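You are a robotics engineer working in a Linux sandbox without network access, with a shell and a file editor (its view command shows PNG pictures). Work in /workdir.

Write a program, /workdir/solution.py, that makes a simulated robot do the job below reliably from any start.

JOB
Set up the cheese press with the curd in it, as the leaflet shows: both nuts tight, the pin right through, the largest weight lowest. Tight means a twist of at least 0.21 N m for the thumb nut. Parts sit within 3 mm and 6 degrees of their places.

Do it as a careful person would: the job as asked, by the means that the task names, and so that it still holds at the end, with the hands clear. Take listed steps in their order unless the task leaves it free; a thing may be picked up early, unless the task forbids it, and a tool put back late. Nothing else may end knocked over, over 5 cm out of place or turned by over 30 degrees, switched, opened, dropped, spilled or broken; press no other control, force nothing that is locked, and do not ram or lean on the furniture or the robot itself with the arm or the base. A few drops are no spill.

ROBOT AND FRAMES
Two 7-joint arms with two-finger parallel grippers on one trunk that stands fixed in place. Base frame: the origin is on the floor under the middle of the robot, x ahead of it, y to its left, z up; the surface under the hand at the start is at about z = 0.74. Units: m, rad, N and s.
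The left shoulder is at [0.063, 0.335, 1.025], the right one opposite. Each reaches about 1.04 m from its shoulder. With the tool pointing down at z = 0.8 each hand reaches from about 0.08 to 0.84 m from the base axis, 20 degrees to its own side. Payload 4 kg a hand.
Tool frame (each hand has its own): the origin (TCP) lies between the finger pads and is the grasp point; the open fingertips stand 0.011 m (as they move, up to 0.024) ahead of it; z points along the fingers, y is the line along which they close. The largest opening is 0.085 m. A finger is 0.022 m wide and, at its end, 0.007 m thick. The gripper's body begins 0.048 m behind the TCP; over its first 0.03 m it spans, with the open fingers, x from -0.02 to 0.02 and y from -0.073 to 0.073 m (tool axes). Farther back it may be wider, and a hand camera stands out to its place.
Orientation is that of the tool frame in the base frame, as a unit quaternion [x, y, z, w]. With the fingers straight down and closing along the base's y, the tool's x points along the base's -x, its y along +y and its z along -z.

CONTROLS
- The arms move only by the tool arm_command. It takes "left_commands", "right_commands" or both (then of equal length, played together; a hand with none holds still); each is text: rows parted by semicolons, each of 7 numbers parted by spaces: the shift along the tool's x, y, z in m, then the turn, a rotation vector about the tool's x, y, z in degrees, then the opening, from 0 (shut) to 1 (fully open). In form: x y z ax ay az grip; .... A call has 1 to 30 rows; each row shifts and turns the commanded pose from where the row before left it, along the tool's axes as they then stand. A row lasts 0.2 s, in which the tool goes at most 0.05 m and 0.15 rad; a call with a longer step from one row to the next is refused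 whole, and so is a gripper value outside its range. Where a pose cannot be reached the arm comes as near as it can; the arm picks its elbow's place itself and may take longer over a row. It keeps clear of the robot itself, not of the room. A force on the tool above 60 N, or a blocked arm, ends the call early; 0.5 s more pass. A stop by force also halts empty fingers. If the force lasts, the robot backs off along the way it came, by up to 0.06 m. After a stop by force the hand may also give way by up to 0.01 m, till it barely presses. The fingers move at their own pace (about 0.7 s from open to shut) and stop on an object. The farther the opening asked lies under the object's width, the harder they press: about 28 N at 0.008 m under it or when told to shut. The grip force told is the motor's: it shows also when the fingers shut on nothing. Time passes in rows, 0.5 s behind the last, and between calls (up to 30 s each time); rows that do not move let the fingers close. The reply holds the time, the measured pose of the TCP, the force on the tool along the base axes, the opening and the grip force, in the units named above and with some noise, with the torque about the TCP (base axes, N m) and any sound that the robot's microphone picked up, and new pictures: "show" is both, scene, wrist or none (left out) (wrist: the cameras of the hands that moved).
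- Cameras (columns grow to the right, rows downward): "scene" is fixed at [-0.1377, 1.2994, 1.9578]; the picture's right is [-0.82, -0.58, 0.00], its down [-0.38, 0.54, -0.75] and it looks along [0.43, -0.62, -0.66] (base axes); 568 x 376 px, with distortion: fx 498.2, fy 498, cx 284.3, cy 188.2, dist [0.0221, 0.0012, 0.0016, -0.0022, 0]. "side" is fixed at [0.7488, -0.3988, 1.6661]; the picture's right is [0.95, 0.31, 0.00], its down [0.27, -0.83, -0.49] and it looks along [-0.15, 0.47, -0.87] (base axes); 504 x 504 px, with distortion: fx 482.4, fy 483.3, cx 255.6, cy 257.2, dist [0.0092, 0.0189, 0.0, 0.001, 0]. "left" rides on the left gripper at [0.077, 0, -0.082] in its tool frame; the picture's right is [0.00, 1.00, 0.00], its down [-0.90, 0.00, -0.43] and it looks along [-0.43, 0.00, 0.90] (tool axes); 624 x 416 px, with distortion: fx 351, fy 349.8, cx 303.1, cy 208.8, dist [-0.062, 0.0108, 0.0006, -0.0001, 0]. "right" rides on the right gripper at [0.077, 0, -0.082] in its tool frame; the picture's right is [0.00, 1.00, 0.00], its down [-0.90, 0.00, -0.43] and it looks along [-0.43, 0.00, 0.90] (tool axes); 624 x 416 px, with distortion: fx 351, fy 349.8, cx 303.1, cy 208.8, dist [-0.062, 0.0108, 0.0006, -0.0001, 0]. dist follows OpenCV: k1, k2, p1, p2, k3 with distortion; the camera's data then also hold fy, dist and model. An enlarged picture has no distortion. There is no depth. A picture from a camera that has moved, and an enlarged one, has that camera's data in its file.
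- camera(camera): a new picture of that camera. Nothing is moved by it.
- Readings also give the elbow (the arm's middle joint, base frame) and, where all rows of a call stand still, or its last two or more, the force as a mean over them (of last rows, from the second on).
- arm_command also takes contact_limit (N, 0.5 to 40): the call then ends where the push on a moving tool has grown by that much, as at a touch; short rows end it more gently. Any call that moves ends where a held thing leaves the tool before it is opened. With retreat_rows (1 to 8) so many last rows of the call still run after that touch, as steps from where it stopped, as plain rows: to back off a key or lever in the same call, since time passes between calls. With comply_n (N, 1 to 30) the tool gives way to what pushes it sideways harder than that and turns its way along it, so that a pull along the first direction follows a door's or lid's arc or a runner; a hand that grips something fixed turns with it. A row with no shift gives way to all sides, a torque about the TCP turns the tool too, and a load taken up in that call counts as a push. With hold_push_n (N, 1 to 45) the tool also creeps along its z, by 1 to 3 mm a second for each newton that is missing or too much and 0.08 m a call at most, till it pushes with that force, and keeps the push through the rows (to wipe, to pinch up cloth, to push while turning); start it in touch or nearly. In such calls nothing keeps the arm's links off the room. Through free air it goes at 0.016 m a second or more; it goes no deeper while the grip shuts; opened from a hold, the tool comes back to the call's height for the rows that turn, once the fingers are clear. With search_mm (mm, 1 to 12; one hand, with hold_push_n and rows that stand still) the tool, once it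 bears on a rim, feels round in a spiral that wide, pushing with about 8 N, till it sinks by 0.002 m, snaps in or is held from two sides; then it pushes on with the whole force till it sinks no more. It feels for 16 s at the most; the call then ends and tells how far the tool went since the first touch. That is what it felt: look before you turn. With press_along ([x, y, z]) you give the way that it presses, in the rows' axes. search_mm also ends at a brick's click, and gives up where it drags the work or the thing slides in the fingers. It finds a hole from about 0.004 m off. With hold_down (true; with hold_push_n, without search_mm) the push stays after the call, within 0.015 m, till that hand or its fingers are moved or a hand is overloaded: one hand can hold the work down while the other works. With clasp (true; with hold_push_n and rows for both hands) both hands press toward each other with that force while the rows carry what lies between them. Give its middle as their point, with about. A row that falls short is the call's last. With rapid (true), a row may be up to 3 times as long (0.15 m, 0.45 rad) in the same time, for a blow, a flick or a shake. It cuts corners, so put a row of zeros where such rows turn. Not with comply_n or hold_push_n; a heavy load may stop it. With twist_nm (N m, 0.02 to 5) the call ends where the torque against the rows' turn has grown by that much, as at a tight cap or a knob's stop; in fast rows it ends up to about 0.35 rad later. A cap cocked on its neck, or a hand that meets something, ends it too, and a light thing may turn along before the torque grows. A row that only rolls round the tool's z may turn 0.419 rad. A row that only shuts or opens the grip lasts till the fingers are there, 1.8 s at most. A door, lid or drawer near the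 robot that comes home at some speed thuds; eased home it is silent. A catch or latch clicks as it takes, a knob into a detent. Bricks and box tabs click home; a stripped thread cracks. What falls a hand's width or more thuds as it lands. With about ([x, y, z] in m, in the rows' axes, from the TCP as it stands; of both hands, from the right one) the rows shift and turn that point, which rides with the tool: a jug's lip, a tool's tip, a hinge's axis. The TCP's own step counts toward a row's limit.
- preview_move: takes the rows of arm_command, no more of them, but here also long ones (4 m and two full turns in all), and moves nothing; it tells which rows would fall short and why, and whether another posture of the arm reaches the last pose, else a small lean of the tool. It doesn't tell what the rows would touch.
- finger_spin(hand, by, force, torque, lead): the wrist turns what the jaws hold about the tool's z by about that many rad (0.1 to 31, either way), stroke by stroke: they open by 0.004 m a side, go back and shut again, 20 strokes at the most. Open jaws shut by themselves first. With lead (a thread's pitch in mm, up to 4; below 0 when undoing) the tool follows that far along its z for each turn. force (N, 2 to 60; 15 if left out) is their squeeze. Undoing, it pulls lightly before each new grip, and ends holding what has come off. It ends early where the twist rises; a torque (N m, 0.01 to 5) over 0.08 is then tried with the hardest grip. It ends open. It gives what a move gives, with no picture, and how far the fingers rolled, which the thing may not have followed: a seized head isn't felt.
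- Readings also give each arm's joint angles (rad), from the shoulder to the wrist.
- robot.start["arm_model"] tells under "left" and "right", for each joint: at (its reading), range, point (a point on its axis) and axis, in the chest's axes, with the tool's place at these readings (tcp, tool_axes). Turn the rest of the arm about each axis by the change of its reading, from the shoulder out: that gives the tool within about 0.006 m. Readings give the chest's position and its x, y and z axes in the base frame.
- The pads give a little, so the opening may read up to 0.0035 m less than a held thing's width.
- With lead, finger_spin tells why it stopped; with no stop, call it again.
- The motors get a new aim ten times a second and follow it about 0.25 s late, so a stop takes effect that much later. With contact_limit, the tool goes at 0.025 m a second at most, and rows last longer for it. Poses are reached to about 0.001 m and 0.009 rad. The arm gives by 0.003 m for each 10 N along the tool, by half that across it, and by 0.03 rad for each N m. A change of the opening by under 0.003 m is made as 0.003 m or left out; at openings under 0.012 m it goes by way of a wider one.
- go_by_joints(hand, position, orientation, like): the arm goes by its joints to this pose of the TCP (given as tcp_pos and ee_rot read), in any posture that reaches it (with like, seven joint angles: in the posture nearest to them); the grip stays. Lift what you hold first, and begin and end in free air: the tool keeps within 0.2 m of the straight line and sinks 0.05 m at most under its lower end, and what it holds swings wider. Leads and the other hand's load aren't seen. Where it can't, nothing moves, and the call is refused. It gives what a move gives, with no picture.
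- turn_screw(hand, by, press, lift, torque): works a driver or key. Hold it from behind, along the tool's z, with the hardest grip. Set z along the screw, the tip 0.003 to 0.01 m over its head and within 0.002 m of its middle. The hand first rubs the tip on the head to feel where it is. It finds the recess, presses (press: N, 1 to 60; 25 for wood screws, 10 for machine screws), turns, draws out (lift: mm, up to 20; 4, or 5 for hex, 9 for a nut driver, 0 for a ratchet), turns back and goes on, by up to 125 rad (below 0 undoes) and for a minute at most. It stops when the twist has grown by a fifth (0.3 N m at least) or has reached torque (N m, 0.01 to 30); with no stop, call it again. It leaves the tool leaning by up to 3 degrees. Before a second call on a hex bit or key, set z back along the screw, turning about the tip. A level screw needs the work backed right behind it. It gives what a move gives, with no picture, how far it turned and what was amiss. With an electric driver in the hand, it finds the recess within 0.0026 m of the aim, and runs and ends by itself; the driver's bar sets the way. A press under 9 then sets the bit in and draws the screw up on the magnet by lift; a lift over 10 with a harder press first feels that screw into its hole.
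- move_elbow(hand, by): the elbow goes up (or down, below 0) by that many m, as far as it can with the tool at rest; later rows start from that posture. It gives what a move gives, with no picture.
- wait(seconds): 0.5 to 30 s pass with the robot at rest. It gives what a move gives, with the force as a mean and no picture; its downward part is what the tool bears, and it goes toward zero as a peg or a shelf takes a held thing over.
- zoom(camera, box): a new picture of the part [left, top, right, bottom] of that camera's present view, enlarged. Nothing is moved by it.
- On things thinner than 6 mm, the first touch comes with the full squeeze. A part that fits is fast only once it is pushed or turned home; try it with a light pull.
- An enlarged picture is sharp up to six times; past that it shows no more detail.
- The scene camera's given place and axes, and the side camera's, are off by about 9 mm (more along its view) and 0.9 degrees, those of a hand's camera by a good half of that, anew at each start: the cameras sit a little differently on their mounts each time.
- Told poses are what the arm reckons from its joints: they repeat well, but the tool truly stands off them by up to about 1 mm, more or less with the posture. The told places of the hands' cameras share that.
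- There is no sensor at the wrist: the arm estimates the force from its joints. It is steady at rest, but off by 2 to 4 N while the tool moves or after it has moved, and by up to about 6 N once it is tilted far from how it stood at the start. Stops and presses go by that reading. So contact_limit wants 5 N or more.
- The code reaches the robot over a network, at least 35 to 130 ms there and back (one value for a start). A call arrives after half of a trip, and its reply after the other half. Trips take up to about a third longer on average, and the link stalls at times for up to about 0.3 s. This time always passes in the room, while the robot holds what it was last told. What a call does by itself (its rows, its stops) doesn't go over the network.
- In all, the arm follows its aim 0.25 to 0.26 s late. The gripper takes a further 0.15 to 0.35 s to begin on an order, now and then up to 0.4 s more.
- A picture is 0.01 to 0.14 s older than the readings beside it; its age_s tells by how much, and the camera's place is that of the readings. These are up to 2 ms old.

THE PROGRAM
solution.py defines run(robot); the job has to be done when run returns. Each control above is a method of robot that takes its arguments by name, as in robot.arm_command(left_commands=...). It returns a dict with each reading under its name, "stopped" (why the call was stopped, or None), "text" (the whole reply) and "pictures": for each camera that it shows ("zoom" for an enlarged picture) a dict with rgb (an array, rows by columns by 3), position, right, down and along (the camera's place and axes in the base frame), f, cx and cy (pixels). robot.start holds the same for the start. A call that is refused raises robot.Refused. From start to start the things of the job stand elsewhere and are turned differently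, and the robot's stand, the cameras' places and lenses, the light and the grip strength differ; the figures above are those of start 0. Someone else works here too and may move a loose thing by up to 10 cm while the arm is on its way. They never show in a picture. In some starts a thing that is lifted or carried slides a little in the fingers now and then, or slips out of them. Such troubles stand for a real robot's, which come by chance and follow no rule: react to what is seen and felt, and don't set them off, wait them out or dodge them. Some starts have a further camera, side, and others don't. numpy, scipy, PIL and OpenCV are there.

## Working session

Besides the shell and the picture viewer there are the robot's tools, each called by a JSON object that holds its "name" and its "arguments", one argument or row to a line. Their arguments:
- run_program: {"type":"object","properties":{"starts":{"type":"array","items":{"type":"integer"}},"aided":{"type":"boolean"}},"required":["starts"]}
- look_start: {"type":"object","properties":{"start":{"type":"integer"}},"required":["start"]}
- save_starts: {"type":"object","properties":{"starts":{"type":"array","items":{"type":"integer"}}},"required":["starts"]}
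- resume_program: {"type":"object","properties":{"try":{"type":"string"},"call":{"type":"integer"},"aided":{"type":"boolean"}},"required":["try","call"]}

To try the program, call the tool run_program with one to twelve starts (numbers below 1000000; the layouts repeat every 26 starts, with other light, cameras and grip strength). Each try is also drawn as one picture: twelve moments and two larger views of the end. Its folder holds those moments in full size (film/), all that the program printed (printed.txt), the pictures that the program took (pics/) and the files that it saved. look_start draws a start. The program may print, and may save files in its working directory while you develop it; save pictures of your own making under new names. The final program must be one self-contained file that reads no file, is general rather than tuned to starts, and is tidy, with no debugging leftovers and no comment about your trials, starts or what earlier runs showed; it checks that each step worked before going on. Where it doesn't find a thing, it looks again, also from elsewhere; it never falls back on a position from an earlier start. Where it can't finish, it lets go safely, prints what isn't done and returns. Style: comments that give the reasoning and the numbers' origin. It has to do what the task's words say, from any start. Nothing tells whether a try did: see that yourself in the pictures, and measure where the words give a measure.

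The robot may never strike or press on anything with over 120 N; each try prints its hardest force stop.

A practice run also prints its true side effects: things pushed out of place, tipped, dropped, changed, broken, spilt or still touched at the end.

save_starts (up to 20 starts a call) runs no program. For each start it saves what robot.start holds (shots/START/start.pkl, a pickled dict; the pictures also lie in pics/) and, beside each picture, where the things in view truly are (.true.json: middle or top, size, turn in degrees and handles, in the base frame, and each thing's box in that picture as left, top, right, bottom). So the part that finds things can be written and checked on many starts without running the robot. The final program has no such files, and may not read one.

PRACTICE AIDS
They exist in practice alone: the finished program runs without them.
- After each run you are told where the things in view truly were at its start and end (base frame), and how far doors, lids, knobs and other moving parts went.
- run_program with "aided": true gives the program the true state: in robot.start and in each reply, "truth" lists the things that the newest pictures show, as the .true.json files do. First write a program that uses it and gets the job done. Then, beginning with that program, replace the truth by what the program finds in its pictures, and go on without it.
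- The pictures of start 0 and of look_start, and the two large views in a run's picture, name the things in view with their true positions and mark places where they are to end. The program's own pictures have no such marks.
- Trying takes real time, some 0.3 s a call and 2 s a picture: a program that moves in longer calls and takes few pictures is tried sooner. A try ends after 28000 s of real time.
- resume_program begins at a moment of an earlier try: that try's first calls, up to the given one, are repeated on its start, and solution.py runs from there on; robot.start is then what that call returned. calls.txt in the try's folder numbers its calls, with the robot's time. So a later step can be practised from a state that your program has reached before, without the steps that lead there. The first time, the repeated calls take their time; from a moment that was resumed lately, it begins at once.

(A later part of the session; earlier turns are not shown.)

```bash
cd /workdir; ls runs | tail -12; cat dev/trace.py 2>/dev/null | head -150; ls dev
```

```text
038_start22
038_start3
038_start7
039_start17
040_start7
041_start1
041_start8
042_start3
043_start20
043_start26
043_start34
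043_start39
_T = {'n': 0, 'robot': None, 'brief': []}
import builtins
def print(*a):
    t = ' '.join(map(str, a)); open('trace.txt', 'a').write(t + '\n')
    if not t.startswith('#'): builtins.print(f"[{_T['robot'].offset + len(_T['robot'].log)}]", t[:170])
def trace(kind, name, *a):
    f1 = lambda v: '[' + ' '.join(f'{x:.1f}' for x in v) + ']'
    R = _T['robot']; pre = f"#{R.offset + len(R.log)} {kind} {name}:"
    if kind == 'step': snapshot(a[0], R, name)
    elif kind == 'text': print(pre, *a)
    elif kind == 'joints':
        h = a[0]; _, heading, lean, elbow, bend, roll = h.posture(a[1]); d = h.joints - [h.heading_sign * heading, lean, 0, elbow, 0, bend, h.roll_sign * roll]
        if abs(d).max() > 1.4 or gap(h.pose, a[1]) > 3 * MM: print(pre, h.side, f1(h.joints), f1(d), f'{gap(h.pose, a[1]) / MM:.1f}')
    elif kind == 'survey' and a[0].pose is None: print(pre, 'none')
    elif kind == 'survey':
        f = a[0]; print(pre, f'{f.support:.2f} {f.seen}', f1(f.pose[:3, 3] / MM), f'yaw {yaw_of(f.pose) / DEG:.0f} tilt {tilt_of(f.pose) / DEG:.0f}')
    elif kind in ('measure', 'held'):
        f, guess, view, others = a[:4]; B = a[4][:3, :3].T if kind == 'held' else np.eye(3); c = SHAPES[name].middle
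        print(pre, f'{f.support:.2f} {f.seen}', f1(B @ (apply(f.pose, c) - apply(guess, c)) / MM), f1(B @ turn_of(f.pose @ inverse(guess)) / DEG), f'z {f.pose[2, 3] / MM - 740:.1f} tilt {tilt_of(f.pose) / DEG:.1f}')
        im = view.rgb[:, :, ::-1].copy(); _, px, an = outline(view, SHAPES[name], f.pose, others)
        if len(px) and len(view.edgels[0]):
            off, far, _ = matches(view, px, an)
            for (x, y), d, o in zip(px, far, off):
                cv2.circle(im, (int(x * 16), int(y * 16)), 16, (0, 255, 0) if d < 4 and abs(o) < 1.5 else (255, 0, 255), -1, cv2.LINE_AA, 4)
        cv2.putText(im, f'{pre} {f.support:.2f}', (4, 16), 0, .55, (0, 0, 255), 2)
        _T['n'] += 1; cv2.imwrite(f"t{_T['n']:03d}_{R.offset + len(R.log)}_{kind}_{name.replace(' ', '')}.jpg", im)
    elif kind == 'plan':
        g = a[0]; T = g.put @ inverse(g.held); K = g.take @ inverse(g.held)
        print(pre, g.hand.side, 'direct' if a[1] else 'relay', f'cost {g.cost:.1f} lean {math.acos(min(1, -T[2, 2])) / DEG:.0f}', 'take', f1(np.array(g.hand.posture(K))[[0,4,5]] / [MM, DEG, DEG]), 'put', f1(np.array(g.hand.posture(T))[[0,4,5]] / [MM, DEG, DEG]))
    else:
        h, goal = a[:2]
        print(pre, f"t {h.reply['time']:.0f} off", f1((h.pose - goal)[:3, 3] / MM), f1(turn_of(h.pose @ inverse(goal)) / DEG), 'F', f1(h.force), f'w {h.width / MM:.1f} sq {h.squeeze:.0f}', (h.reply['stopped'] or '')[:18], *[f'{x / MM:.1f}' for x in a[2:]])
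b
ba.py
ba009.pkl
build.sh
final.sh
geo.py
jf.py
jf2.py
jf3.py
jf4.py
jfL.pkl
kin.py
ld.py
lg.py
lib0.py
log.py
lp.py
m0.png
m12.png
m18.png
m24.png
m6.png
models0.py
mont.py
mz.py
pp.py
resume.pkl
roll.pkl
rs.py
s18.png
s7.png
sl.py
src.py
sub.py
t1.py
t2.py
t_cu.py
t_curd.py
t_dbg.py
t_p25.py
t_pin.py
t_plan.py
t_plan2.py
t_plan3.py
t_plan4.py
t_reach.py
t_seek.py
t_stud.py
t_sv.py
t_sv2.py
t_tumble.py
t_van.py
t_votes.py
t_w.py
tg.py
tr.py
trace.py
v.png
x_exp.py
x_job.py
x_one.py
x_pins.py
x_sabotage.py
x_survey.py
```

```bash
cd /workdir; grep -n -A75 "step.*second nut" runs/043_start20/trace.txt | cut -c1-230 | head -230
```

```text
(no output)
```

```bash
cd /workdir; grep -n "" runs/043_start20/trace.txt | sed -n '/plan second nut/,$p' | cut -c1-200 | head -190
```

```text
232:#447 plan second nut: left direct cost 1.3 lean 15 take [602.7 40.9 32.9] put [670.2 64.5 35.0]
233:#450 measure second nut: 0.89 276 [-0.7 -1.2 0.0] [0.0 0.0 0.0] z 0.0 tilt 0.0
234:#452 measure second nut: 0.93 320 [0.1 0.4 0.0] [0.0 0.0 0.0] z 0.0 tilt 0.0
235:#453 at second nut: t 981 off [-0.1 -0.1 0.0] [-0.1 0.4 0.0] F [2.2 -0.7 1.9] w 39.6 sq 0 
236:#454 shut second nut: t 982 off [-0.1 -0.1 0.9] [-0.1 0.4 0.0] F [1.9 -0.7 3.1] w 27.2 sq 27 
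237:#457 held second nut: 0.84 297 [-0.2 -0.0 0.6] [-0.0 -0.1 0.0] z 191.3 tilt 0.2
238:#457 measure base: 0.86 242 [0.2 0.6 0.0] [0.0 0.0 0.0] z 0.0 tilt 0.0
239:#459 held second nut: 0.89 297 [0.2 -0.0 -0.1] [0.0 0.5 -0.0] z 156.6 tilt 0.6
240:#464 over second nut: t 995 off [-0.1 0.1 0.2] [0.1 -0.2 -0.1] F [0.8 -0.9 -0.3] w 27.2 sq 27 
241:#465 in second nut: t 998 off [0.1 -0.3 2.0] [0.1 -0.2 -0.1] F [-0.8 -1.2 3.6] w 26.0 sq 26  2.0
242:#466 held second nut: 0.89 250 [-0.9 -0.0 -0.0] [-0.0 0.3 0.0] z 136.8 tilt 0.4
243:#466 true second nut: t 998 off [-0.4 0.5 7.8] [-0.2 -0.3 -0.1] F [-0.8 -1.2 3.6] w 26.0 sq 26 
244:#467 text second nut: left lean 15 span 90
245:#479 measure second nut: 0.81 319 [-1.1 -0.0 0.0] [0.0 0.0 0.0] z 134.8 tilt 0.0
246:#490 measure second nut: 0.79 320 [-0.7 -0.3 0.0] [0.0 0.0 0.0] z 133.2 tilt 0.0
247:#501 measure second nut: 0.81 320 [-0.7 -0.3 0.0] [0.0 0.0 0.0] z 131.6 tilt 0.0
248:#512 measure second nut: 0.85 313 [-0.8 -0.0 0.0] [0.0 0.0 0.0] z 130.1 tilt 0.0
249:#519 measure second nut: 0.83 316 [-0.6 -0.3 0.0] [0.0 0.0 0.0] z 129.0 tilt 0.0
250:#527 text second nut: -0.06/26.0/9 0.01/26.0/10 0.12/26.0/9 0.02/26.0/7 0.12/26.0/7 -0.10/26.0/8 0.12/26.0/8 sq 27 twist 0.12 slips 0
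251:#530 measure second nut: 0.85 314 [-0.5 -0.5 0.0] [0.0 0.0 0.0] z 129.0 tilt 0.0
252:#538 text second nut: 0.06/26.0/8 0.11/26.0/9 0.03/26.0/10 0.04/26.0/9 -0.12/26.0/9 0.23/26.0/7 0.42/26.0/5 sq 27 twist 0.31 slips 0
253:#541 measure second nut: 0.87 312 [-0.3 -0.5 0.0] [0.0 0.0 0.0] z 129.0 tilt 0.0
254:#547 text second nut: 0.17/27.6/7 0.03/27.6/6 -0.19/26.4/6 0.52/26.4/4 0.34/27.6/5 sq 27 twist 0.45 slips 2
255:#550 measure base: 0.75 105 [-0.4 -0.1 0.0] [0.0 0.0 -0.2] z 0.0 tilt 0.0
256:#550 measure second nut: 0.92 308 [-0.9 0.1 0.0] [0.0 0.0 0.0] z 129.0 tilt 0.0
257:#550 text second nut: off seat [-0.2 -0.3  0. ]
258:#556 measure base: 0.78 1946 [-0.2 -0.4 0.0] [0.0 0.0 -0.2] z 0.0 tilt 0.0
259:#556 plan plunger: right direct cost 2.5 lean 23 take [496.5 18.6 -4.7] put [670.6 53.6 -0.7]
260:#560 measure plunger: 0.96 157 [-1.0 -0.3 0.0] [0.0 0.0 0.0] z 0.0 tilt 0.0
261:#562 measure plunger: 0.94 223 [0.1 -0.2 0.0] [0.0 0.0 0.0] z 0.0 tilt 0.0
262:#563 at plunger: t 1254 off [0.2 0.1 0.3] [0.0 -0.2 0.2] F [1.5 -1.7 3.5] w 39.6 sq 0 
263:#564 shut plunger: t 1255 off [0.2 0.1 0.4] [0.0 -0.2 0.2] F [1.6 -1.7 3.5] w 24.0 sq 26 
264:#567 held plunger: 0.71 204 [-0.4 -0.1 -0.1] [0.3 -0.4 -0.0] z 125.3 tilt 0.4
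265:#567 measure rail: 0.86 198 [-0.6 -0.3 0.0] [0.0 0.0 -0.0] z 115.0 tilt 0.0
266:#569 held plunger: 0.91 206 [0.2 -0.0 -0.2] [0.0 0.2 -0.0] z 141.7 tilt 0.1
267:#570 over plunger: t 1264 off [-0.2 0.3 -0.5] [-0.1 -0.0 -0.2] F [2.1 -2.4 1.7] w 24.0 sq 27 
268:#571 in plunger: t 1268 off [-0.3 -0.7 1.4] [-0.1 -0.0 -0.2] F [1.7 -1.0 2.8] w 24.0 sq 27  1.4
269:#572 held plunger: 0.93 173 [0.2 0.0 0.0] [-0.1 0.4 0.0] z 94.5 tilt 0.4
270:#572 true plunger: t 1268 off [-0.3 -0.7 0.4] [0.0 -0.4 -0.2] F [1.7 -1.0 2.8] w 24.0 sq 27 
271:#575 measure rail: 0.99 76 [-0.1 -0.0 0.0] [0.0 0.0 0.2] z 115.0 tilt 0.0
272:#575 measure plunger: 0.93 206 [0.4 -0.7 0.0] [0.0 0.0 0.0] z 94.0 tilt 0.0
273:#575 text plunger: off seat [0.7 0.4 0. ]
274:#575 plan arm: left direct cost 2.4 lean 15 take [568.4 46.7 -100.5] put [677.7 77.5 -103.2]
275:#579 measure arm: 0.93 542 [-0.3 -0.3 0.0] [0.0 0.0 -0.0] z 0.0 tilt 0.0
276:#581 measure arm: 0.92 543 [-0.1 -0.4 0.0] [0.0 0.0 -0.1] z 0.0 tilt 0.0
277:#582 at arm: t 1289 off [0.3 0.3 -0.6] [0.0 -0.1 0.3] F [-0.8 -1.4 0.8] w 27.6 sq 0 
278:#583 shut arm: t 1291 off [0.3 0.2 -0.4] [0.1 -0.1 -0.0] F [-0.5 -1.4 0.6] w 12.0 sq 26 
279:#586 held arm: 0.92 139 [-0.5 0.0 -2.4] [-0.0 -1.1 -0.0] z 231.9 tilt 1.0
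280:#586 measure rail: 0.81 348 [0.6 0.3 0.0] [0.0 0.0 0.1] z 115.0 tilt 0.0
281:#588 held arm: 0.86 139 [-0.0 0.0 -0.3] [0.0 -0.1 0.0] z 192.0 tilt 0.2
282:#589 over arm: t 1300 off [0.1 -0.4 -0.4] [-0.2 -0.1 0.1] F [0.5 -2.0 -0.7] w 12.0 sq 27 
283:#590 in arm: t 1305 off [0.1 -0.0 1.2] [-0.4 0.1 -0.3] F [0.2 -0.7 2.3] w 12.0 sq 27  1.2
284:#591 held arm: 0.75 143 [-0.1 -0.1 -0.5] [0.0 -0.3 0.0] z 155.7 tilt 0.6
285:#591 true arm: t 1305 off [0.2 -3.0 0.4] [-0.6 0.1 -0.3] F [0.2 -0.7 2.3] w 12.0 sq 27 
286:#594 measure rail: 0.78 309 [-0.2 0.2 0.0] [0.0 0.0 0.0] z 115.0 tilt 0.0
287:#594 measure arm: 0.92 419 [0.3 2.3 0.0] [0.0 0.0 0.3] z 156.0 tilt 0.0
288:#594 text arm: off seat [0.9 0.  0. ]
289:#601 survey pin: 0.65 1010 [724.3 -240.0 747.8] yaw -39 tilt 88
290:#601 survey pin: 0.65 1010 [724.4 -240.0 747.9] yaw -38 tilt 88
291:#601 survey pin: 0.65 1010 [724.4 -240.0 747.9] yaw -36 tilt 88
292:#601 survey pin: 0.65 1009 [724.3 -240.0 747.9] yaw -42 tilt 88
293:#601 survey pin: 0.65 1010 [724.3 -240.0 747.9] yaw -40 tilt 88
294:#601 survey pin: 0.65 1010 [724.3 -240.0 747.9] yaw -39 tilt 88
295:#601 survey pin: 0.65 1010 [724.4 -240.0 747.9] yaw -38 tilt 88
296:#601 survey pin: 0.65 1010 [724.4 -240.0 747.9] yaw -36 tilt 88
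297:#601 survey pin: 0.65 1009 [724.3 -240.0 747.9] yaw -42 tilt 88
298:#601 measure pin: 0.65 1010 [-0.6 0.2 -0.0] [-0.8 -1.0 1.6] z 7.8 tilt 88.5
299:#601 measure pin: 0.65 1010 [-0.6 0.2 -0.0] [-0.8 -1.0 1.6] z 7.8 tilt 88.5
300:#601 measure pin: 0.65 1010 [-0.6 0.2 -0.0] [-0.8 -1.0 1.6] z 7.8 tilt 88.5
301:#601 plan pin: left direct cost 5.0 lean 30 take [686.9 35.0 -2.9] put [495.0 26.5 -20.9]
302:#605 measure pin: 0.00 360 [0.0 0.0 -0.0] [-0.1 0.1 -0.0] z 7.8 tilt 88.5
303:the pin is not where it was; looking again
304:#611 measure base: 0.78 1593 [-0.2 0.2 0.0] [0.0 0.0 -0.1] z 0.0 tilt 0.0
305:#618 survey pin: 0.66 1006 [660.5 -198.0 747.6] yaw -20 tilt 89
306:#624 survey pin: 0.57 1008 [660.5 -198.5 748.3] yaw -36 tilt 89
307:#624 survey pin: 0.57 1008 [660.5 -198.5 748.3] yaw -36 tilt 89
308:#624 survey pin: 0.57 1008 [660.4 -198.5 748.3] yaw -35 tilt 89
309:#624 survey pin: 0.57 1008 [660.5 -198.5 748.3] yaw -40 tilt 89
310:#624 survey pin: 0.57 1009 [660.5 -198.5 748.3] yaw -17 tilt 89
311:#624 survey pin: 0.57 1008 [660.5 -198.5 748.3] yaw -36 tilt 89
312:#624 survey pin: 0.57 1008 [660.5 -198.5 748.3] yaw -36 tilt 89
313:#624 survey pin: 0.57 1008 [660.5 -198.5 748.3] yaw -35 tilt 89
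314:#624 survey pin: 0.57 1008 [660.5 -198.5 748.3] yaw -40 tilt 89
315:#624 measure pin: 0.57 1008 [-0.3 -0.9 0.7] [-0.1 0.3 -2.1] z 8.3 tilt 89.2
316:#624 measure pin: 0.57 1008 [-0.3 -0.9 0.7] [-0.1 0.3 -2.1] z 8.3 tilt 89.2
317:#624 measure pin: 0.57 1008 [-0.3 -0.9 0.7] [-0.1 0.3 -2.1] z 8.3 tilt 89.2
318:#630 survey pin: 0.67 1008 [660.5 -198.6 748.0] yaw -36 tilt 89
319:#630 survey pin: 0.67 1008 [660.5 -198.6 747.9] yaw -34 tilt 89
320:#630 survey pin: 0.67 1008 [660.5 -198.6 747.9] yaw -32 tilt 89
321:#630 survey pin: 0.67 1008 [660.5 -198.6 747.9] yaw -38 tilt 89
322:#630 survey pin: 0.67 1008 [660.5 -198.6 748.0] yaw -39 tilt 89
323:#630 survey pin: 0.67 1008 [660.5 -198.6 748.0] yaw -36 tilt 89
324:#630 survey pin: 0.67 1008 [660.5 -198.6 748.0] yaw -34 tilt 89
325:#630 survey pin: 0.67 1008 [660.5 -198.6 747.9] yaw -32 tilt 89
326:#630 survey pin: 0.67 1008 [660.5 -198.6 748.0] yaw -38 tilt 89
327:#630 measure pin: 0.67 1008 [0.1 -0.1 -0.4] [-0.1 -0.3 0.2] z 7.9 tilt 88.9
328:#630 measure pin: 0.67 1008 [0.1 -0.1 -0.4] [-0.1 -0.3 0.2] z 7.9 tilt 88.9
329:#630 measure pin: 0.67 1008 [0.1 -0.1 -0.4] [-0.1 -0.3 0.2] z 7.9 tilt 88.9
330:#630 plan pin: left direct cost 1.9 lean 15 take [691.9 54.6 -6.4] put [573.8 50.8 -17.8]
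331:#634 measure pin: 0.83 357 [-0.1 -0.8 -0.7] [-0.1 -0.1 -0.2] z 7.2 tilt 88.8
332:#636 measure pin: 0.75 714 [0.1 0.2 0.2] [0.5 0.7 0.1] z 7.6 tilt 89.6
333:#637 at pin: t 1439 off [0.2 -0.2 0.8] [-0.2 -0.3 -0.0] F [1.3 -0.7 0.2] w 28.1 sq 0 
334:#638 shut pin: t 1440 off [0.1 -0.3 1.0] [-0.2 -0.3 -0.0] F [1.2 -0.8 0.2] w 14.9 sq 27 
335:#641 held pin: 0.84 291 [-0.3 -0.1 0.5] [0.0 1.0 -0.0] z 233.4 tilt 89.4
336:#641 measure rail: 0.81 308 [-0.1 -0.9 0.0] [0.0 0.0 -0.0] z 115.0 tilt 0.0
337:#643 held pin: 0.85 291 [-0.1 0.0 0.1] [-0.0 -0.1 0.0] z 167.0 tilt 89.9
338:#645 over pin: t 1452 off [-0.2 -0.4 0.4] [0.0 -0.1 0.2] F [-0.7 -1.4 0.3] w 14.9 sq 27 
339:#646 in pin: t 1456 off [-0.7 1.0 0.1] [-0.1 0.4 -0.1] F [-1.9 3.6 -0.2] w 14.9 sq 27  0.6
340:#647 held pin: 0.62 124 [0.6 -0.0 -1.1] [0.0 0.7 -0.0] z 169.0 tilt 89.6
341:#647 true pin: t 1456 off [0.4 1.1 0.9] [-0.0 -0.4 -0.1] F [-1.9 3.6 -0.2] w 14.9 sq 27 
342:#650 measure rail: 0.28 196 [0.1 2.9 0.0] [0.0 0.0 -1.9] z 115.0 tilt 0.0
343:#650 measure pin: 0.53 188 [1.2 2.6 1.9] [1.0 -15.4 -1.1] z 167.3 tilt 74.6
344:#650 text pin: off seat [-2.8  1.7 -0.7]
345:the pin stands 3 mm off its seat; looking again
346:#656 measure base: 0.59 1803 [13.9 3.2 0.0] [0.0 0.0 -4.8] z 0.0 tilt 0.0
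347:#662 survey pin: 0.27 729 [701.4 199.1 904.5] yaw -1 tilt 81
348:#668 survey pin: 0.26 676 [630.4 131.3 741.4] yaw -89 tilt 74
349:#668 survey pin: 0.24 346 [703.5 165.8 757.3] yaw 176 tilt 77
350:#668 survey pin: 0.42 72 [702.0 167.3 749.9] yaw 171 tilt 88
351:#668 survey pin: 0.21 728 [635.5 172.3 770.8] yaw -88 tilt 104
352:#668 survey pin: 0.27 745 [701.1 210.2 903.2] yaw -2 tilt 82
353:#668 survey pin: 0.27 678 [622.8 126.3 709.7] yaw -89 tilt 75
354:#668 survey pin: 0.43 72 [702.0 168.4 749.4] yaw 156 tilt 88
355:#668 survey pin: 0.41 72 [702.0 168.9 750.4] yaw 116 tilt 89
356:#668 survey pin: 0.21 728 [635.7 172.6 771.9] yaw -88 tilt 104
357:#668 measure pin: 0.42 72 [-19.3 -31.8 -155.8] [-10.1 -0.0 177.5] z 9.9 tilt 87.8
358:#668 measure pin: 0.42 72 [-19.3 -31.8 -155.8] [-10.1 -0.0 177.5] z 9.9 tilt 87.8
359:#668 measure pin: 0.42 72 [-19.3 -31.8 -155.8] [-10.1 -0.0 177.5] z 9.9 tilt 87.8
360:#668 survey pin: 0.26 1031 [628.9 184.6 736.1] yaw 90 tilt 86
361:#674 survey pin: 0.36 278 [670.2 213.4 750.3] yaw -91 tilt 85
362:#674 survey pin: 0.22 604 [659.1 129.9 751.9] yaw 81 tilt 94
363:#674 survey pin: 0.13 959 [632.5 148.8 777.2] yaw -91 tilt 65
364:#674 survey pin: 0.18 710 [658.9 133.7 754.5] yaw 91 tilt 103
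365:#674 survey pin: 0.15 1050 [628.4 184.8 724.4] yaw 91 tilt 84
366:#674 survey pin: 0.46 102 [671.8 212.2 741.2] yaw -91 tilt 83
367:#674 survey pin: 0.22 615 [659.1 130.6 751.9] yaw 80 tilt 94
368:#674 survey pin: 0.17 895 [633.0 155.5 803.5] yaw -90 tilt 74
369:#674 survey pin: 0.24 606 [659.1 131.3 751.8] yaw 90 tilt 95
370:#674 measure pin: 0.36 278 [41.2 8.8 14.3] [-0.3 1.5 176.4] z 10.3 tilt 84.5
371:#674 measure pin: 0.36 278 [41.2 8.8 14.3] [-0.3 1.5 176.4] z 10.3 tilt 84.5
372:#674 measure pin: 0.36 278 [41.2 8.8 14.3] [-0.3 1.5 176.4] z 10.3 tilt 84.5
373:#674 survey pin: 0.25 1029 [629.0 179.3 736.8] yaw 86 tilt 87
374:#674 survey pin: 0.23 1030 [628.8 175.5 753.8] yaw 93 tilt 86
375:#674 survey pin: 0.22 321 [666.9 133.4 751.7] yaw 176 tilt 83
376:#680 survey pin: 0.34 77 [701.4 197.2 739.0] yaw -7 tilt 91
377:#680 survey pin: 0.20 135 [703.8 224.3 750.0] yaw 6 tilt 99
378:#680 survey pin: 0.10 363 [703.5 211.8 756.6] yaw 179 tilt 83
379:#680 survey pin: 0.30 76 [701.1 198.5 742.2] yaw 0 tilt 97
380:#680 survey pin: 0.15 349 [664.6 129.5 741.0] yaw 176 tilt 81
381:#680 survey pin: 0.32 77 [701.3 194.1 738.5] yaw -167 tilt 89
382:#680 survey pin: 0.14 421 [706.4 220.6 759.3] yaw -8 tilt 92
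383:#680 survey pin: 0.18 593 [706.2 223.9 763.8] yaw -1 tilt 98
384:#680 survey pin: 0.32 77 [701.3 194.8 738.7] yaw 165 tilt 90
385:#680 measure pin: 0.34 77 [34.4 62.9 -14.1] [-0.4 -8.4 5.0] z -1.0 tilt 91.3
386:#680 measure pin: 0.34 77 [34.4 62.9 -14.1] [-0.4 -8.4 5.0] z -1.0 tilt 91.3
387:#680 measure pin: 0.34 77 [34.4 62.9 -14.1] [-0.4 -8.4 5.0] z -1.0 tilt 91.3
388:#697 survey pin: 0.34 528 [700.8 211.6 910.5] yaw 0 tilt 84
389:#704 survey pin: 0.41 76 [700.6 206.3 746.7] yaw 4 tilt 93
390:#704 survey pin: 0.42 76 [700.6 206.0 746.9] yaw 6 tilt 93
391:#704 survey pin: 0.22 755 [701.2 205.8 772.4] yaw 5 tilt 98
392:#704 survey pin: 0.34 76 [700.4 206.4 749.0] yaw 3 tilt 95
393:#704 survey pin: 0.25 732 [702.3 209.2 894.0] yaw -1 tilt 82
394:#704 survey pin: 0.40 76 [700.5 203.7 746.8] yaw 3 tilt 93
395:#704 survey pin: 0.25 559 [707.9 205.8 773.0] yaw 144 tilt 90
396:#704 survey pin: 0.26 468 [711.3 206.6 795.0] yaw 176 tilt 81
397:#704 survey pin: 0.22 777 [701.1 205.8 773.4] yaw 1 tilt 98
398:#704 measure pin: 0.42 76 [-20.2 -6.1 -165.1] [13.6 0.5 -179.4] z 6.9 tilt 92.6
399:#704 measure pin: 0.42 76 [-20.2 -6.1 -165.1] [13.6 0.5 -179.4] z 6.9 tilt 92.6
400:#704 measure pin: 0.42 76 [-20.2 -6.1 -165.1] [13.6 0.5 -179.4] z 6.9 tilt 92.6
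401:#704 survey pin: 0.29 90 [730.3 76.0 761.3] yaw 43 tilt 85
402:#710 survey pin: 0.00 0 [762.9 -20.9 747.4] yaw 111 tilt 90
403:#710 survey pin: 0.00 0 [762.9 -20.8 750.4] yaw 111 tilt 80
404:#710 survey pin: 0.00 0 [762.7 -20.3 753.1] yaw 111 tilt 70
405:#710 survey pin: 0.00 8 [761.8 -26.4 750.8] yaw 111 tilt 102
406:#710 survey pin: 0.00 0 [730.3 76.0 761.3] yaw 43 tilt 85
407:#710 survey pin: 0.00 0 [762.9 -20.9 747.4] yaw 111 tilt 90
408:#710 survey pin: 0.00 0 [762.9 -20.8 750.4] yaw 111 tilt 80
409:#710 survey pin: 0.00 0 [762.7 -20.3 753.1] yaw 111 tilt 70
410:#710 survey pin: 0.24 50 [768.4 -30.3 759.7] yaw 136 tilt 104
411:#710 measure pin: 0.00 0 [22.3 -94.9 -14.8] [-5.4 1.5 63.9] z 7.4 tilt 90.0
412:#710 measure pin: 0.00 0 [22.3 -94.9 -14.8] [-5.4 1.5 63.9] z 7.4 tilt 90.0
413:#710 measure pin: 0.00 0 [22.3 -94.9 -14.8] [-5.4 1.5 63.9] z 7.4 tilt 90.0
414:#710 survey pin: 0.23 108 [721.4 65.1 760.4] yaw -89 tilt 100
415:#710 survey pin: 0.23 141 [744.8 104.4 760.4] yaw 176 tilt 91
416:#710 survey pin: 0.22 238 [700.7 122.5 761.4] yaw 36 tilt 62
417:the pin is nowhere to be seen; looking again
418:#716 measure base: 0.78 1585 [0.2 0.0 0.0] [0.0 0.0 0.1] z 0.0 tilt 0.0
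419:#722 survey pin: 0.40 101 [695.4 139.2 745.3] yaw -3 tilt 96
420:#728 survey pin: 0.25 457 [663.2 198.3 741.5] yaw 0 tilt 99
421:#728 survey pin: 0.21 734 [629.1 192.6 761.0] yaw -180 tilt 73
```

```bash
cd /workdir; for f in runs/0[2-4]*/trace.txt; do if grep -q "in pin" $f; then echo "== $f"; grep -E "text arm: off|true arm|in arm|over pin|in pin|true pin|text pin" $f | cut -c1-150; grep -A1 "in pin" $f | grep held | cut -c1-120; fi; done 2>/dev/null | tail -220
```

```text
== runs/033_start25/trace.txt
#369 in arm: t 725 off [0.3 0.5 0.2] [0.0 0.0 0.4] F [-0.1 -0.7 1.4] w 12.0 sq 21  0.2
#370 true arm: t 725 off [0.6 -2.7 -1.0] [0.1 0.0 0.4] F [-0.1 -0.7 1.4] w 12.0 sq 21 
#411 over pin: t 810 off [0.2 -0.3 0.2] [0.0 0.5 0.5] F [0.3 -0.1 0.9] w 14.9 sq 21 
#412 in pin: t 814 off [-0.8 -0.3 -0.2] [0.2 -0.2 -0.1] F [-2.0 -1.5 -0.4] w 14.9 sq 21  0.8
#413 true pin: t 814 off [0.3 -0.3 -0.2] [0.2 -0.1 -0.1] F [-2.0 -1.5 -0.4] w 14.9 sq 21 
#413 held pin: 0.90 98 [0.0 -0.0 -0.0] [0.0 -0.1 0.0] z 167.9 tilt 89.9
== runs/033_start4/trace.txt
#344 in arm: t 671 off [0.6 -0.7 3.7] [-0.9 -0.0 -0.2] F [1.5 -0.7 4.0] w 12.0 sq 28  3.7
#345 true arm: t 671 off [0.7 -2.3 -2.2] [0.5 0.1 -0.2] F [1.5 -0.7 4.0] w 12.0 sq 28 
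#352 in arm: t 684 off [0.3 0.4 3.7] [-0.8 -0.0 0.1] F [0.3 -1.9 2.7] w 12.0 sq 29  3.7
#353 true arm: t 684 off [0.8 -2.8 2.9] [-0.9 -0.0 0.1] F [0.3 -1.9 2.7] w 12.0 sq 29 
#360 in arm: t 697 off [-0.2 -0.0 1.7] [0.4 0.0 0.2] F [0.7 -0.2 3.3] w 12.0 sq 29  1.7
#361 true arm: t 697 off [1.1 -4.0 0.0] [0.4 0.0 0.2] F [0.7 -0.2 3.3] w 12.0 sq 29 
#420 over pin: t 822 off [0.2 -0.2 0.1] [-0.2 -0.0 0.1] F [0.3 -0.8 -1.4] w 14.9 sq 29 
#421 in pin: t 826 off [-0.9 0.3 -0.1] [-0.3 -0.0 0.1] F [-1.9 -1.4 -1.2] w 14.9 sq 28  0.9
#422 true pin: t 826 off [0.2 0.2 -0.1] [-0.4 0.9 0.1] F [-1.9 -1.4 -1.2] w 14.9 sq 28 
#422 held pin: 0.93 97 [-0.2 0.2 0.5] [0.0 -0.9 -0.0] z 167.6 tilt 90.9
== runs/035_start10/trace.txt
#519 in arm: t 1042 off [-0.4 0.2 1.3] [-0.6 -0.1 -0.0] F [1.7 -0.9 2.0] w 12.0 sq 21  1.3
#520 true arm: t 1042 off [-0.3 -2.6 0.9] [-1.0 -0.1 -0.0] F [1.7 -0.9 2.0] w 12.0 sq 21 
#523 text arm: off seat [ 1.7 -0.5  0. ]
#529 text arm: off seat [ 1.5 -0.5  0. ]
#535 text arm: off seat [-1.  -0.6  0. ]
#577 over pin: t 1155 off [0.3 -0.1 0.6] [0.0 0.1 -0.0] F [-0.1 0.1 -0.8] w 14.9 sq 22 
#578 in pin: t 1159 off [-1.1 0.1 -0.6] [-0.2 -0.0 0.3] F [-0.3 1.3 0.8] w 14.9 sq 22  1.1
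#579 true pin: t 1159 off [-0.8 0.0 0.0] [0.1 -5.1 0.3] F [-0.3 1.3 0.8] w 14.9 sq 22 
#582 text pin: off seat [ 0.1 -0.7 -1.5]
#579 held pin: 0.93 101 [0.7 0.1 -3.1] [-0.0 5.0 -0.0] z 169.6 tilt 84.9
== runs/035_start14/trace.txt
#360 in arm: t 700 off [-0.0 -1.7 6.2] [-0.6 -0.1 -0.4] F [-3.0 -1.7 0.8] w 12.0 sq 45 stopped in row 23  6.2
#361 true arm: t 700 off [-0.3 -4.8 4.5] [-1.1 -0.1 -0.4] F [-3.0 -1.7 0.8] w 12.0 sq 45 stopped in row 23 
#364 text arm: off seat [3.8 0.1 0. ]
#370 text arm: off seat [-0.1  0.4  0. ]
#412 over pin: t 806 off [0.2 0.1 0.0] [0.1 -0.1 -0.1] F [-4.1 -3.4 1.3] w 14.8 sq 43 
#413 in pin: t 810 off [-1.0 -0.4 -0.1] [0.1 0.1 -0.1] F [-5.4 0.2 -0.1] w 14.8 sq 43  1.0
#414 true pin: t 810 off [0.1 -0.5 -0.2] [0.1 0.6 -0.1] F [-5.4 0.2 -0.1] w 14.8 sq 43 
#417 text pin: off seat [ 0.3 -0.3 -1.8]
#414 held pin: 0.97 101 [-0.1 -0.0 0.3] [-0.0 -0.5 0.0] z 167.7 tilt 90.6
== runs/036_start14/trace.txt
#611 in arm: t 1209 off [0.3 -0.1 2.4] [-0.3 -0.2 -0.3] F [-0.3 -0.4 4.5] w 12.0 sq 45  2.4
#612 true arm: t 1209 off [0.0 -3.0 1.7] [-0.7 -0.2 -0.3] F [-0.3 -0.4 4.5] w 12.0 sq 45 
#615 text arm: off seat [3.4 0.2 0. ]
#622 text arm: off seat [-0.3 -0.7  0. ]
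#662 over pin: t 1321 off [-0.0 -0.3 -0.6] [0.2 0.2 0.2] F [-2.7 -0.2 0.0] w 14.8 sq 43 
#663 in pin: t 1324 off [-0.7 -0.5 0.4] [-0.1 -0.2 -0.2] F [-7.1 -2.2 0.0] w 14.8 sq 43  0.6
#664 true pin: t 1324 off [0.2 -0.7 0.2] [-0.1 -0.1 -0.2] F [-7.1 -2.2 0.0] w 14.8 sq 43 
#667 text pin: off seat [-0.2 -0.3 -1.3]
#664 held pin: 0.97 101 [-0.1 0.1 0.2] [0.0 -0.0 0.0] z 168.3 tilt 89.9
== runs/038_start3/trace.txt
#615 in arm: t 1455 off [0.3 -0.3 1.4] [-0.3 0.0 -0.1] F [2.1 -1.2 3.1] w 12.0 sq 38  1.4
#616 true arm: t 1455 off [-0.2 -2.5 0.8] [-0.8 0.1 -0.1] F [2.1 -1.2 3.1] w 12.0 sq 38 
#619 text arm: off seat [2.9 0.4 0. ]
#626 text arm: off seat [-1.   0.4  0. ]
#730 over pin: t 1780 off [-0.7 -0.6 -0.7] [-0.1 0.3 -0.4] F [-1.3 -1.5 0.2] w 14.9 sq 38 
#731 in pin: t 1783 off [-1.1 0.5 0.1] [0.4 -0.2 -0.0] F [-4.7 0.4 -0.7] w 14.9 sq 38  1.2
#732 true pin: t 1783 off [-0.2 0.2 -1.8] [0.4 -0.3 -0.0] F [-4.7 0.4 -0.7] w 14.9 sq 38 
#735 text pin: off seat [ 0.2 -0.3 -1.6]
#732 held pin: 0.87 105 [-0.3 0.1 1.8] [-0.0 0.1 0.0] z 166.3 tilt 89.8
== runs/043_start20/trace.txt
#590 in arm: t 1305 off [0.1 -0.0 1.2] [-0.4 0.1 -0.3] F [0.2 -0.7 2.3] w 12.0 sq 27  1.2
#591 true arm: t 1305 off [0.2 -3.0 0.4] [-0.6 0.1 -0.3] F [0.2 -0.7 2.3] w 12.0 sq 27 
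#594 text arm: off seat [0.9 0.  0. ]
#645 over pin: t 1452 off [-0.2 -0.4 0.4] [0.0 -0.1 0.2] F [-0.7 -1.4 0.3] w 14.9 sq 27 
#646 in pin: t 1456 off [-0.7 1.0 0.1] [-0.1 0.4 -0.1] F [-1.9 3.6 -0.2] w 14.9 sq 27  0.6
#647 true pin: t 1456 off [0.4 1.1 0.9] [-0.0 -0.4 -0.1] F [-1.9 3.6 -0.2] w 14.9 sq 27 
#650 text pin: off seat [-2.8  1.7 -0.7]
#647 held pin: 0.62 124 [0.6 -0.0 -1.1] [0.0 0.7 -0.0] z 169.0 tilt 89.6
== runs/043_start26/trace.txt
#376 in arm: t 805 off [-0.1 0.3 1.1] [-0.1 0.2 0.3] F [1.3 0.9 5.6] w 12.0 sq 31  1.1
#377 true arm: t 805 off [1.1 -2.3 -0.4] [-0.7 -0.1 0.3] F [1.3 0.9 5.6] w 12.0 sq 31 
#380 text arm: off seat [ 2.  -0.5  0. ]
#386 text arm: off seat [-0.1 -0.   0. ]
#431 over pin: t 937 off [-0.7 0.1 -0.1] [-0.1 0.3 -0.1] F [1.4 -0.9 1.9] w 14.9 sq 31 
#432 in pin: t 940 off [-0.6 -1.0 -0.0] [0.1 -0.1 0.3] F [-2.5 0.4 -0.7] w 14.9 sq 31 stopped in row 15  1.0
#433 true pin: t 940 off [0.3 -0.5 0.0] [0.1 -0.1 0.3] F [-2.5 0.4 -0.7] w 14.9 sq 31 stopped in row 15 
#436 text pin: off seat [-0.2 -0.3 -1.6]
#433 held pin: 0.90 99 [0.0 -0.1 -0.0] [-0.0 0.0 0.0] z 168.1 tilt 89.8
== runs/043_start34/trace.txt
#459 in arm: t 1017 off [0.4 0.1 1.8] [-0.2 -0.2 -0.2] F [0.2 0.1 2.6] w 12.0 sq 40  1.8
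#460 true arm: t 1017 off [0.3 -2.7 0.5] [1.5 -0.2 -0.2] F [0.2 0.1 2.6] w 12.0 sq 40 
#463 text arm: off seat [-1.3  0.6  0. ]
#507 over pin: t 1123 off [0.6 0.3 0.2] [-0.0 -0.4 0.1] F [-0.8 1.0 2.9] w 14.8 sq 40 
#508 in pin: t 1127 off [-1.2 -0.1 -0.2] [0.1 0.3 0.1] F [-4.2 1.2 1.3] w 14.8 sq 40  1.2
#509 true pin: t 1127 off [0.0 -0.0 -0.2] [0.1 1.2 0.1] F [-4.2 1.2 1.3] w 14.8 sq 40 
#512 text pin: off seat [-0.  -0.4 -1.6]
#509 held pin: 0.90 99 [-0.1 -0.1 0.4] [0.0 -0.9 0.0] z 167.4 tilt 91.2
== runs/043_start39/trace.txt
#398 in arm: t 936 off [-0.5 0.7 0.6] [0.0 0.0 -0.0] F [1.2 2.2 0.7] w 12.1 sq 35  0.6
#399 true arm: t 936 off [-0.5 -1.8 -0.2] [0.2 0.0 -0.0] F [1.2 2.2 0.7] w 12.1 sq 35 
#402 text arm: off seat [ 1.6 -0.5  0. ]
#408 text arm: off seat [-0.4 -0.2  0. ]
#454 over pin: t 1067 off [-0.4 0.3 0.2] [0.1 -0.1 0.0] F [-1.5 1.2 -0.1] w 14.8 sq 34 
#455 in pin: t 1070 off [-0.8 -0.3 -0.1] [-0.1 0.3 0.0] F [-2.4 1.6 0.2] w 14.8 sq 35  0.8
#456 true pin: t 1070 off [0.1 -0.2 -0.1] [-0.1 0.2 0.0] F [-2.4 1.6 0.2] w 14.8 sq 35 
#459 text pin: off seat [ 0.2 -0.5 -2. ]
#456 held pin: 0.97 101 [-0.0 -0.1 -0.1] [-0.0 0.1 -0.0] z 167.9 tilt 90.2
```

```bash
cd /workdir; cat dev/b dev/final.sh dev/log.py dev/x_job.py dev/rs.py dev/x_one.py dev/x_exp.py dev/sub.py; ls runs/043_start20 | grep -v jpg | head -50; sed -n 636,652p runs/043_start20/calls.txt | cut -c1-400
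```

```text
#!/bin/bash
/workdir/dev/build.sh dev/log.py dev/trace.py dev/x_job.py dev/x_exp.py
#!/bin/bash
cd /workdir
python - <<'P'
import glob
text='\n\n\n'.join(open(f).read().strip('\n') for f in sorted(glob.glob('src/*.py')))+'\n'
text=''.join(l for l in text.splitlines(True) if 'trace(' not in l)
open('solution.py','w').write(text)
P
python -m py_compile solution.py && wc -l solution.py; python -m pyflakes solution.py 2>/dev/null

class Log:
    """Development only: records every call and reply."""
    def __init__(self, robot):
        self._r = robot; self.start = robot.start; self.Refused = robot.Refused; self.log = []; self.offset = 0
    def __getattr__(self, name):
        f = getattr(self._r, name)
        def call(**kw):
            try:
                r = f(**kw)
            except self._r.Refused as e:
                self.log.append((name, kw, {'refused': str(e)})); raise
            d = dict(r)
            if d.get('pictures'):
                d['pictures'] = {c: {k: (v if k != 'rgb' else cv2.imencode('.jpg', v, [cv2.IMWRITE_JPEG_QUALITY, 97, cv2.IMWRITE_JPEG_SAMPLING_FACTOR, cv2.IMWRITE_JPEG_SAMPLING_FACTOR_444])[1]) for k, v in p.items()} for c, p in d['pictures'].items()}
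            self.log.append((name, kw, d))
            return r
        return call
    def save(self):
        import pickle
        pickle.dump({'start': self.start, 'log': self.log}, open('log.pkl', 'wb'))
def snapshot(bench, robot, name):
    import pickle, copy
    keys = ('mount', 'told_mount', 'opening', 'lens', 'picture_size', 'shoulder', 'roll_sign', 'home', 'heading_sign', 'hold', 'origin')
    S = _T.setdefault('snaps', {}); key = name
    while key in S: key += '+'
    S[key] = dict(call=robot.offset + len(robot.log), bench={k: copy.deepcopy(v) for k, v in vars(bench).items() if k not in ('hands', 'robot', 'offsets')},
        hands=[{**{k: getattr(h, k) for k in keys if k != 'hold'}, 'side': h.side, 'load': None} for h in bench.hands])
    pickle.dump(S, open('snaps.pkl', 'wb'))

def restore(robot):
    import pickle
    name, s = pickle.load(open('/workdir/dev/resume.pkl', 'rb'))
    bench = Bench.__new__(Bench); vars(bench).update(s['bench']); bench.hands = []; bench.robot = robot
    bench.offsets = itertools.cycle([0 * X, 0.06 * (X + Y)]); vars(bench).setdefault('places', {})
    for d in s['hands']:
        h = Hand.__new__(Hand); h.origin = None; vars(h).update(d); h.robot = robot; h.hold = None; h.note(robot.start); bench.hands.append(h)
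    robot.offset = s['call']
    return bench, name

def run(robot):
    robot = _T['robot'] = Log(robot)
    try:
        if robot.start.get('pictures') and robot.start['time'] < 0.05:
            bench = Bench(robot); begin(bench); name = None
        else:
            bench, name = restore(robot)
        if experiment(bench, name): return
        assemble(bench)
        for hand in bench.hands: bench.park(hand)
        print('DONE')
    except Trouble as e:
        print('GAVE UP', e)
    finally:
        robot.save()
import sys,pickle,glob
run=glob.glob(f'/workdir/runs/{sys.argv[1]}*')[0]
S=pickle.load(open(run+'/snaps.pkl','rb'))
if len(sys.argv)<3: print({k:v['call'] for k,v in S.items()})
else:
    pickle.dump((sys.argv[2],S[sys.argv[2]]),open('/workdir/dev/resume.pkl','wb')); print('resume',run.split('/')[-1],'call',S[sys.argv[2]]['call'])
def experiment(bench, name):
    if name:
        names = list(PARTS)
        global advance
        real = advance
        def adv(bench, n):
            real(bench, n)
            if name.rstrip('+') in bench.press: raise SystemExit
        advance = adv
        try: assemble(bench)
        except SystemExit: print('SEATED')
        return True
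def experiment(bench, name): pass
def sub(f,a,b):
    f='/workdir/'+f; s=open(f).read(); assert s.count(a)==1,(f,a,s.count(a)); open(f,'w').write(s.replace(a,b))
def between(f,a,b,new):
    f='/workdir/'+f; s=open(f).read(); i=s.index(a); j=s.index(b,i) if b else len(s); open(f,'w').write(s[:i]+new+s[j:])
calls.txt
film
film.png
log.pkl
pics
printed.txt
snaps.pkl
solution.py
trace.txt
636 1436.3 s zoom
637 1438.7 s arm_command
638 1439.8 s arm_command
639 1441.4 s arm_command
640 1446.8 s arm_command
641 1446.9 s zoom
642 1449.3 s arm_command
643 1449.3 s zoom
644 1450.9 s arm_command
645 1451.9 s arm_command
646 1455.5 s arm_command
647 1455.5 s zoom
648 1456.9 s arm_command
649 1458.5 s arm_command
650 1458.5 s zoom
651 1461.5 s arm_command
652 1461.5 s zoom
```

```bash
cd /workdir; cat dev/lg.py dev/tg.py dev/lp.py dev/pp.py; cat dev/t_reach.py; cat dev/t_pin.py | head -30
```

```text
import sys; sys.path.insert(0,'/workdir/dev')
from ld import *
import glob
run=glob.glob(f'/workdir/runs/{sys.argv[1]}*')[0]
d,p=load(sys.argv[1]); n=len(open(run+'/calls.txt').read().strip().split('\n')); off=n-len(d['log'])
a,b=int(sys.argv[2]),int(sys.argv[3])
for i,(name,kw,r) in enumerate(d['log']):
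    c=i+1+off
    if not a<=c<=b: continue
    if 'time' not in r or name in('zoom','camera'): print(c,name,r.get('refused','')); continue
    s='right' if 'right_commands' in kw or kw.get('hand')=='right' else 'left'
    if name=='wait' and len(sys.argv)>4: s=sys.argv[4]
    rows=kw.get(s+'_commands','').split(';'); o={k:v for k,v in kw.items() if 'commands' not in k}
    q=Rot.from_quat(r[s+'_ee_rot']).as_matrix()
    print(c,name,s[0],len(rows),'g%.1f'%(float(rows[-1].split()[-1])*85) if rows[0] else '',o or '',f"t{r['time']:.1f}",np.round(np.array(r[s+'_tcp_pos'])*1000,1),'yaw %.1f'%np.degrees(np.arctan2(q[1,0],q[0,0])),'F',r[s+'_ft_force'],'T',r[s+'_wrist_torque'],'w%.1f'%(r[s+'_gripper_width']*1000),r[s+'_grasp_force'],r['stopped'] or '',{k:v for k,v in r.items() if k not in('text','pictures','stopped','time') and not k.startswith(('left','right','chest'))} or '')
import sys,glob,cv2,numpy as np
run=glob.glob(f'/workdir/runs/{sys.argv[1]}*')[0]
fs=[]
for a in sys.argv[2:]:
    fs+=sorted(glob.glob(f'{run}/t{int(a):03d}_*.jpg')) if a.isdigit() else sorted(glob.glob(f'{run}/{a}'))
ims=[cv2.resize(cv2.imread(f),(624,416),interpolation=cv2.INTER_AREA) for f in fs]
cols=2 if len(ims)<=4 else 3
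if cols==3: ims=[cv2.resize(i,(500,333),interpolation=cv2.INTER_AREA) for i in ims]
cols=min(cols,len(ims))
while len(ims)%cols: ims.append(np.zeros_like(ims[0]))
cv2.imwrite('/workdir/dev/v.png',np.vstack([np.hstack(ims[i:i+cols]) for i in range(0,len(ims),cols)])); print([f.split('/')[-1] for f in fs])
import sys; sys.path.insert(0,'/workdir/dev')
from ld import *
d,pics=load(sys.argv[1]); a,b=int(sys.argv[2]),int(sys.argv[3])
ims=[cv2.resize(np.ascontiguousarray(p['rgb'][:,:,::-1]),(500,333),interpolation=cv2.INTER_AREA) for p in pics if a<=p['call']<=b][:9]
print([p['call'] for p in pics if a<=p['call']<=b])
while len(ims)%3: ims.append(ims[0]*0)
cv2.imwrite('/workdir/dev/v.png',np.vstack([np.hstack(ims[i:i+3]) for i in range(0,len(ims),3)]))
import sys,glob,cv2,numpy as np
run=glob.glob(f'/workdir/runs/{sys.argv[1]}*')[0]; a,b=int(sys.argv[2]),int(sys.argv[3])
fs=[f for f in sorted(glob.glob(run+'/pics/*.png')) if a<=int(f.split('/')[-1][:3])<=b]
ims=[]
for f in fs:
    im=cv2.resize(cv2.imread(f),(250,167),interpolation=cv2.INTER_AREA); cv2.putText(im,f.split('/')[-1][:3],(3,14),0,.5,(0,0,255),2); ims.append(im)
while len(ims)%6: ims.append(ims[0]*0)
cv2.imwrite('/workdir/dev/v.png',np.vstack([np.hstack(ims[i:i+6]) for i in range(0,len(ims),6)])); print(len(fs))
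exec(open('/workdir/dev/t_pin.py').read().split("if __name__")[0])
B,d,pics=benchof('038_start3','dish')
exec(sys.argv[3] if len(sys.argv)>3 else "")
names=sys.argv[1].split(',')
import json,glob
for x,y,yaw in eval(sys.argv[2]):
    base=level([x,y,TABLE],yaw*DEG)@frame([-.02,0,0]); o=f'{x} {y} {yaw}:'
    for n in names:
        B.poses={'base':base}
        for k in PARTS:
            if k==n: break
            B.poses[k]=B.seat(k)
        goals=alike(n,B.seat(n)); best=None
        for yy in (-0.15,0.2):
            start=level([0.5,yy,0],yaw*DEG+(math.pi/2 if n=='pin' else 0))@usual_rest(n)
            g=best_grip(B.hands,n,[TABLE_TOP,*B.others()],start,goals,True)
            if g.hand and (best is None or g.cost<best.cost): best=g
        if best:
            T=best.put@inverse(best.held); o+=f' {n} {best.hand.side[0]} c{best.cost:.0f} l{math.acos(min(1,-T[2,2]))/DEG:.0f} s{best.hand.posture(T).stretch*1000:.0f} x{inverse(best.held)[0,3]*1000:.0f};'
        else: o+=f' {n} NONE;'
    print(o,flush=True)
exec(open('/workdir/dev/geo.py').read())
def trace(*a): pass
class R: pass
def benchof(run,snap='dish'):
    d,pics=load(run); s=pickle.load(open(glob.glob(f'/workdir/runs/{run}/snaps.pkl')[0],'rb'))[snap]
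    r=R(); r.start=d['start']; B=Bench(r); vars(B).update(s['bench'])
    for h,e in zip(B.hands,s['hands']): h.mount=e['mount']
    return B,d,pics
if __name__=='__main__':
  for i in (10,13,22,24,25):
    B,d,pics=benchof(f'032_start{i}'); W=B.poses; n='pin'
    for k in list(PARTS)[:9]: W[k]=seat_of(B,k)
    part=PARTS[n]; P=W[n]; rel=inverse(W['holder'])@P
    print(i,n,'at',P[:3,3]*1000,'axis',P[:3,2],'in holder',rel[:3,3]*1000,rel[:3,2])
    for P in (W[n],seat_of(B,n)):
      floor = apply(P, SHAPES[n].wires)[:, 2].min(); rows=[]
      for spot,lean,side in itertools.product(part.spots,part.leans,part.sides):
        for pose in alike(n,P):
            tool=pose@pinch(part,spot,lean,side,[(-pose[2,:3],apply(pose,spot)[2]-floor-2.3*MM),(part.down,part.dip)])
            e=min(effort(h,tool,.07*Z)[0] for h in B.hands)
            if tool[2,2]<-.5:
                sh=hand_shape(round(part.opening/MM),2)
                c={k:clearance(sh,tool,[(SHAPES[k],v)],.01)*1000 for k,v in W.items()}; c['table']=clearance(sh,tool,[TABLE_TOP],.01)*1000
                k=min(c,key=c.get); rows.append((e<math.inf,round(c[k],1),k,round(e,1),round(lean/DEG),side,round(min(h.posture(tool).stretch for h in B.hands),3)))
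      print('   ',sorted(rows,reverse=True)[:2], 'least stretch', min(r[-1] for r in rows))
```

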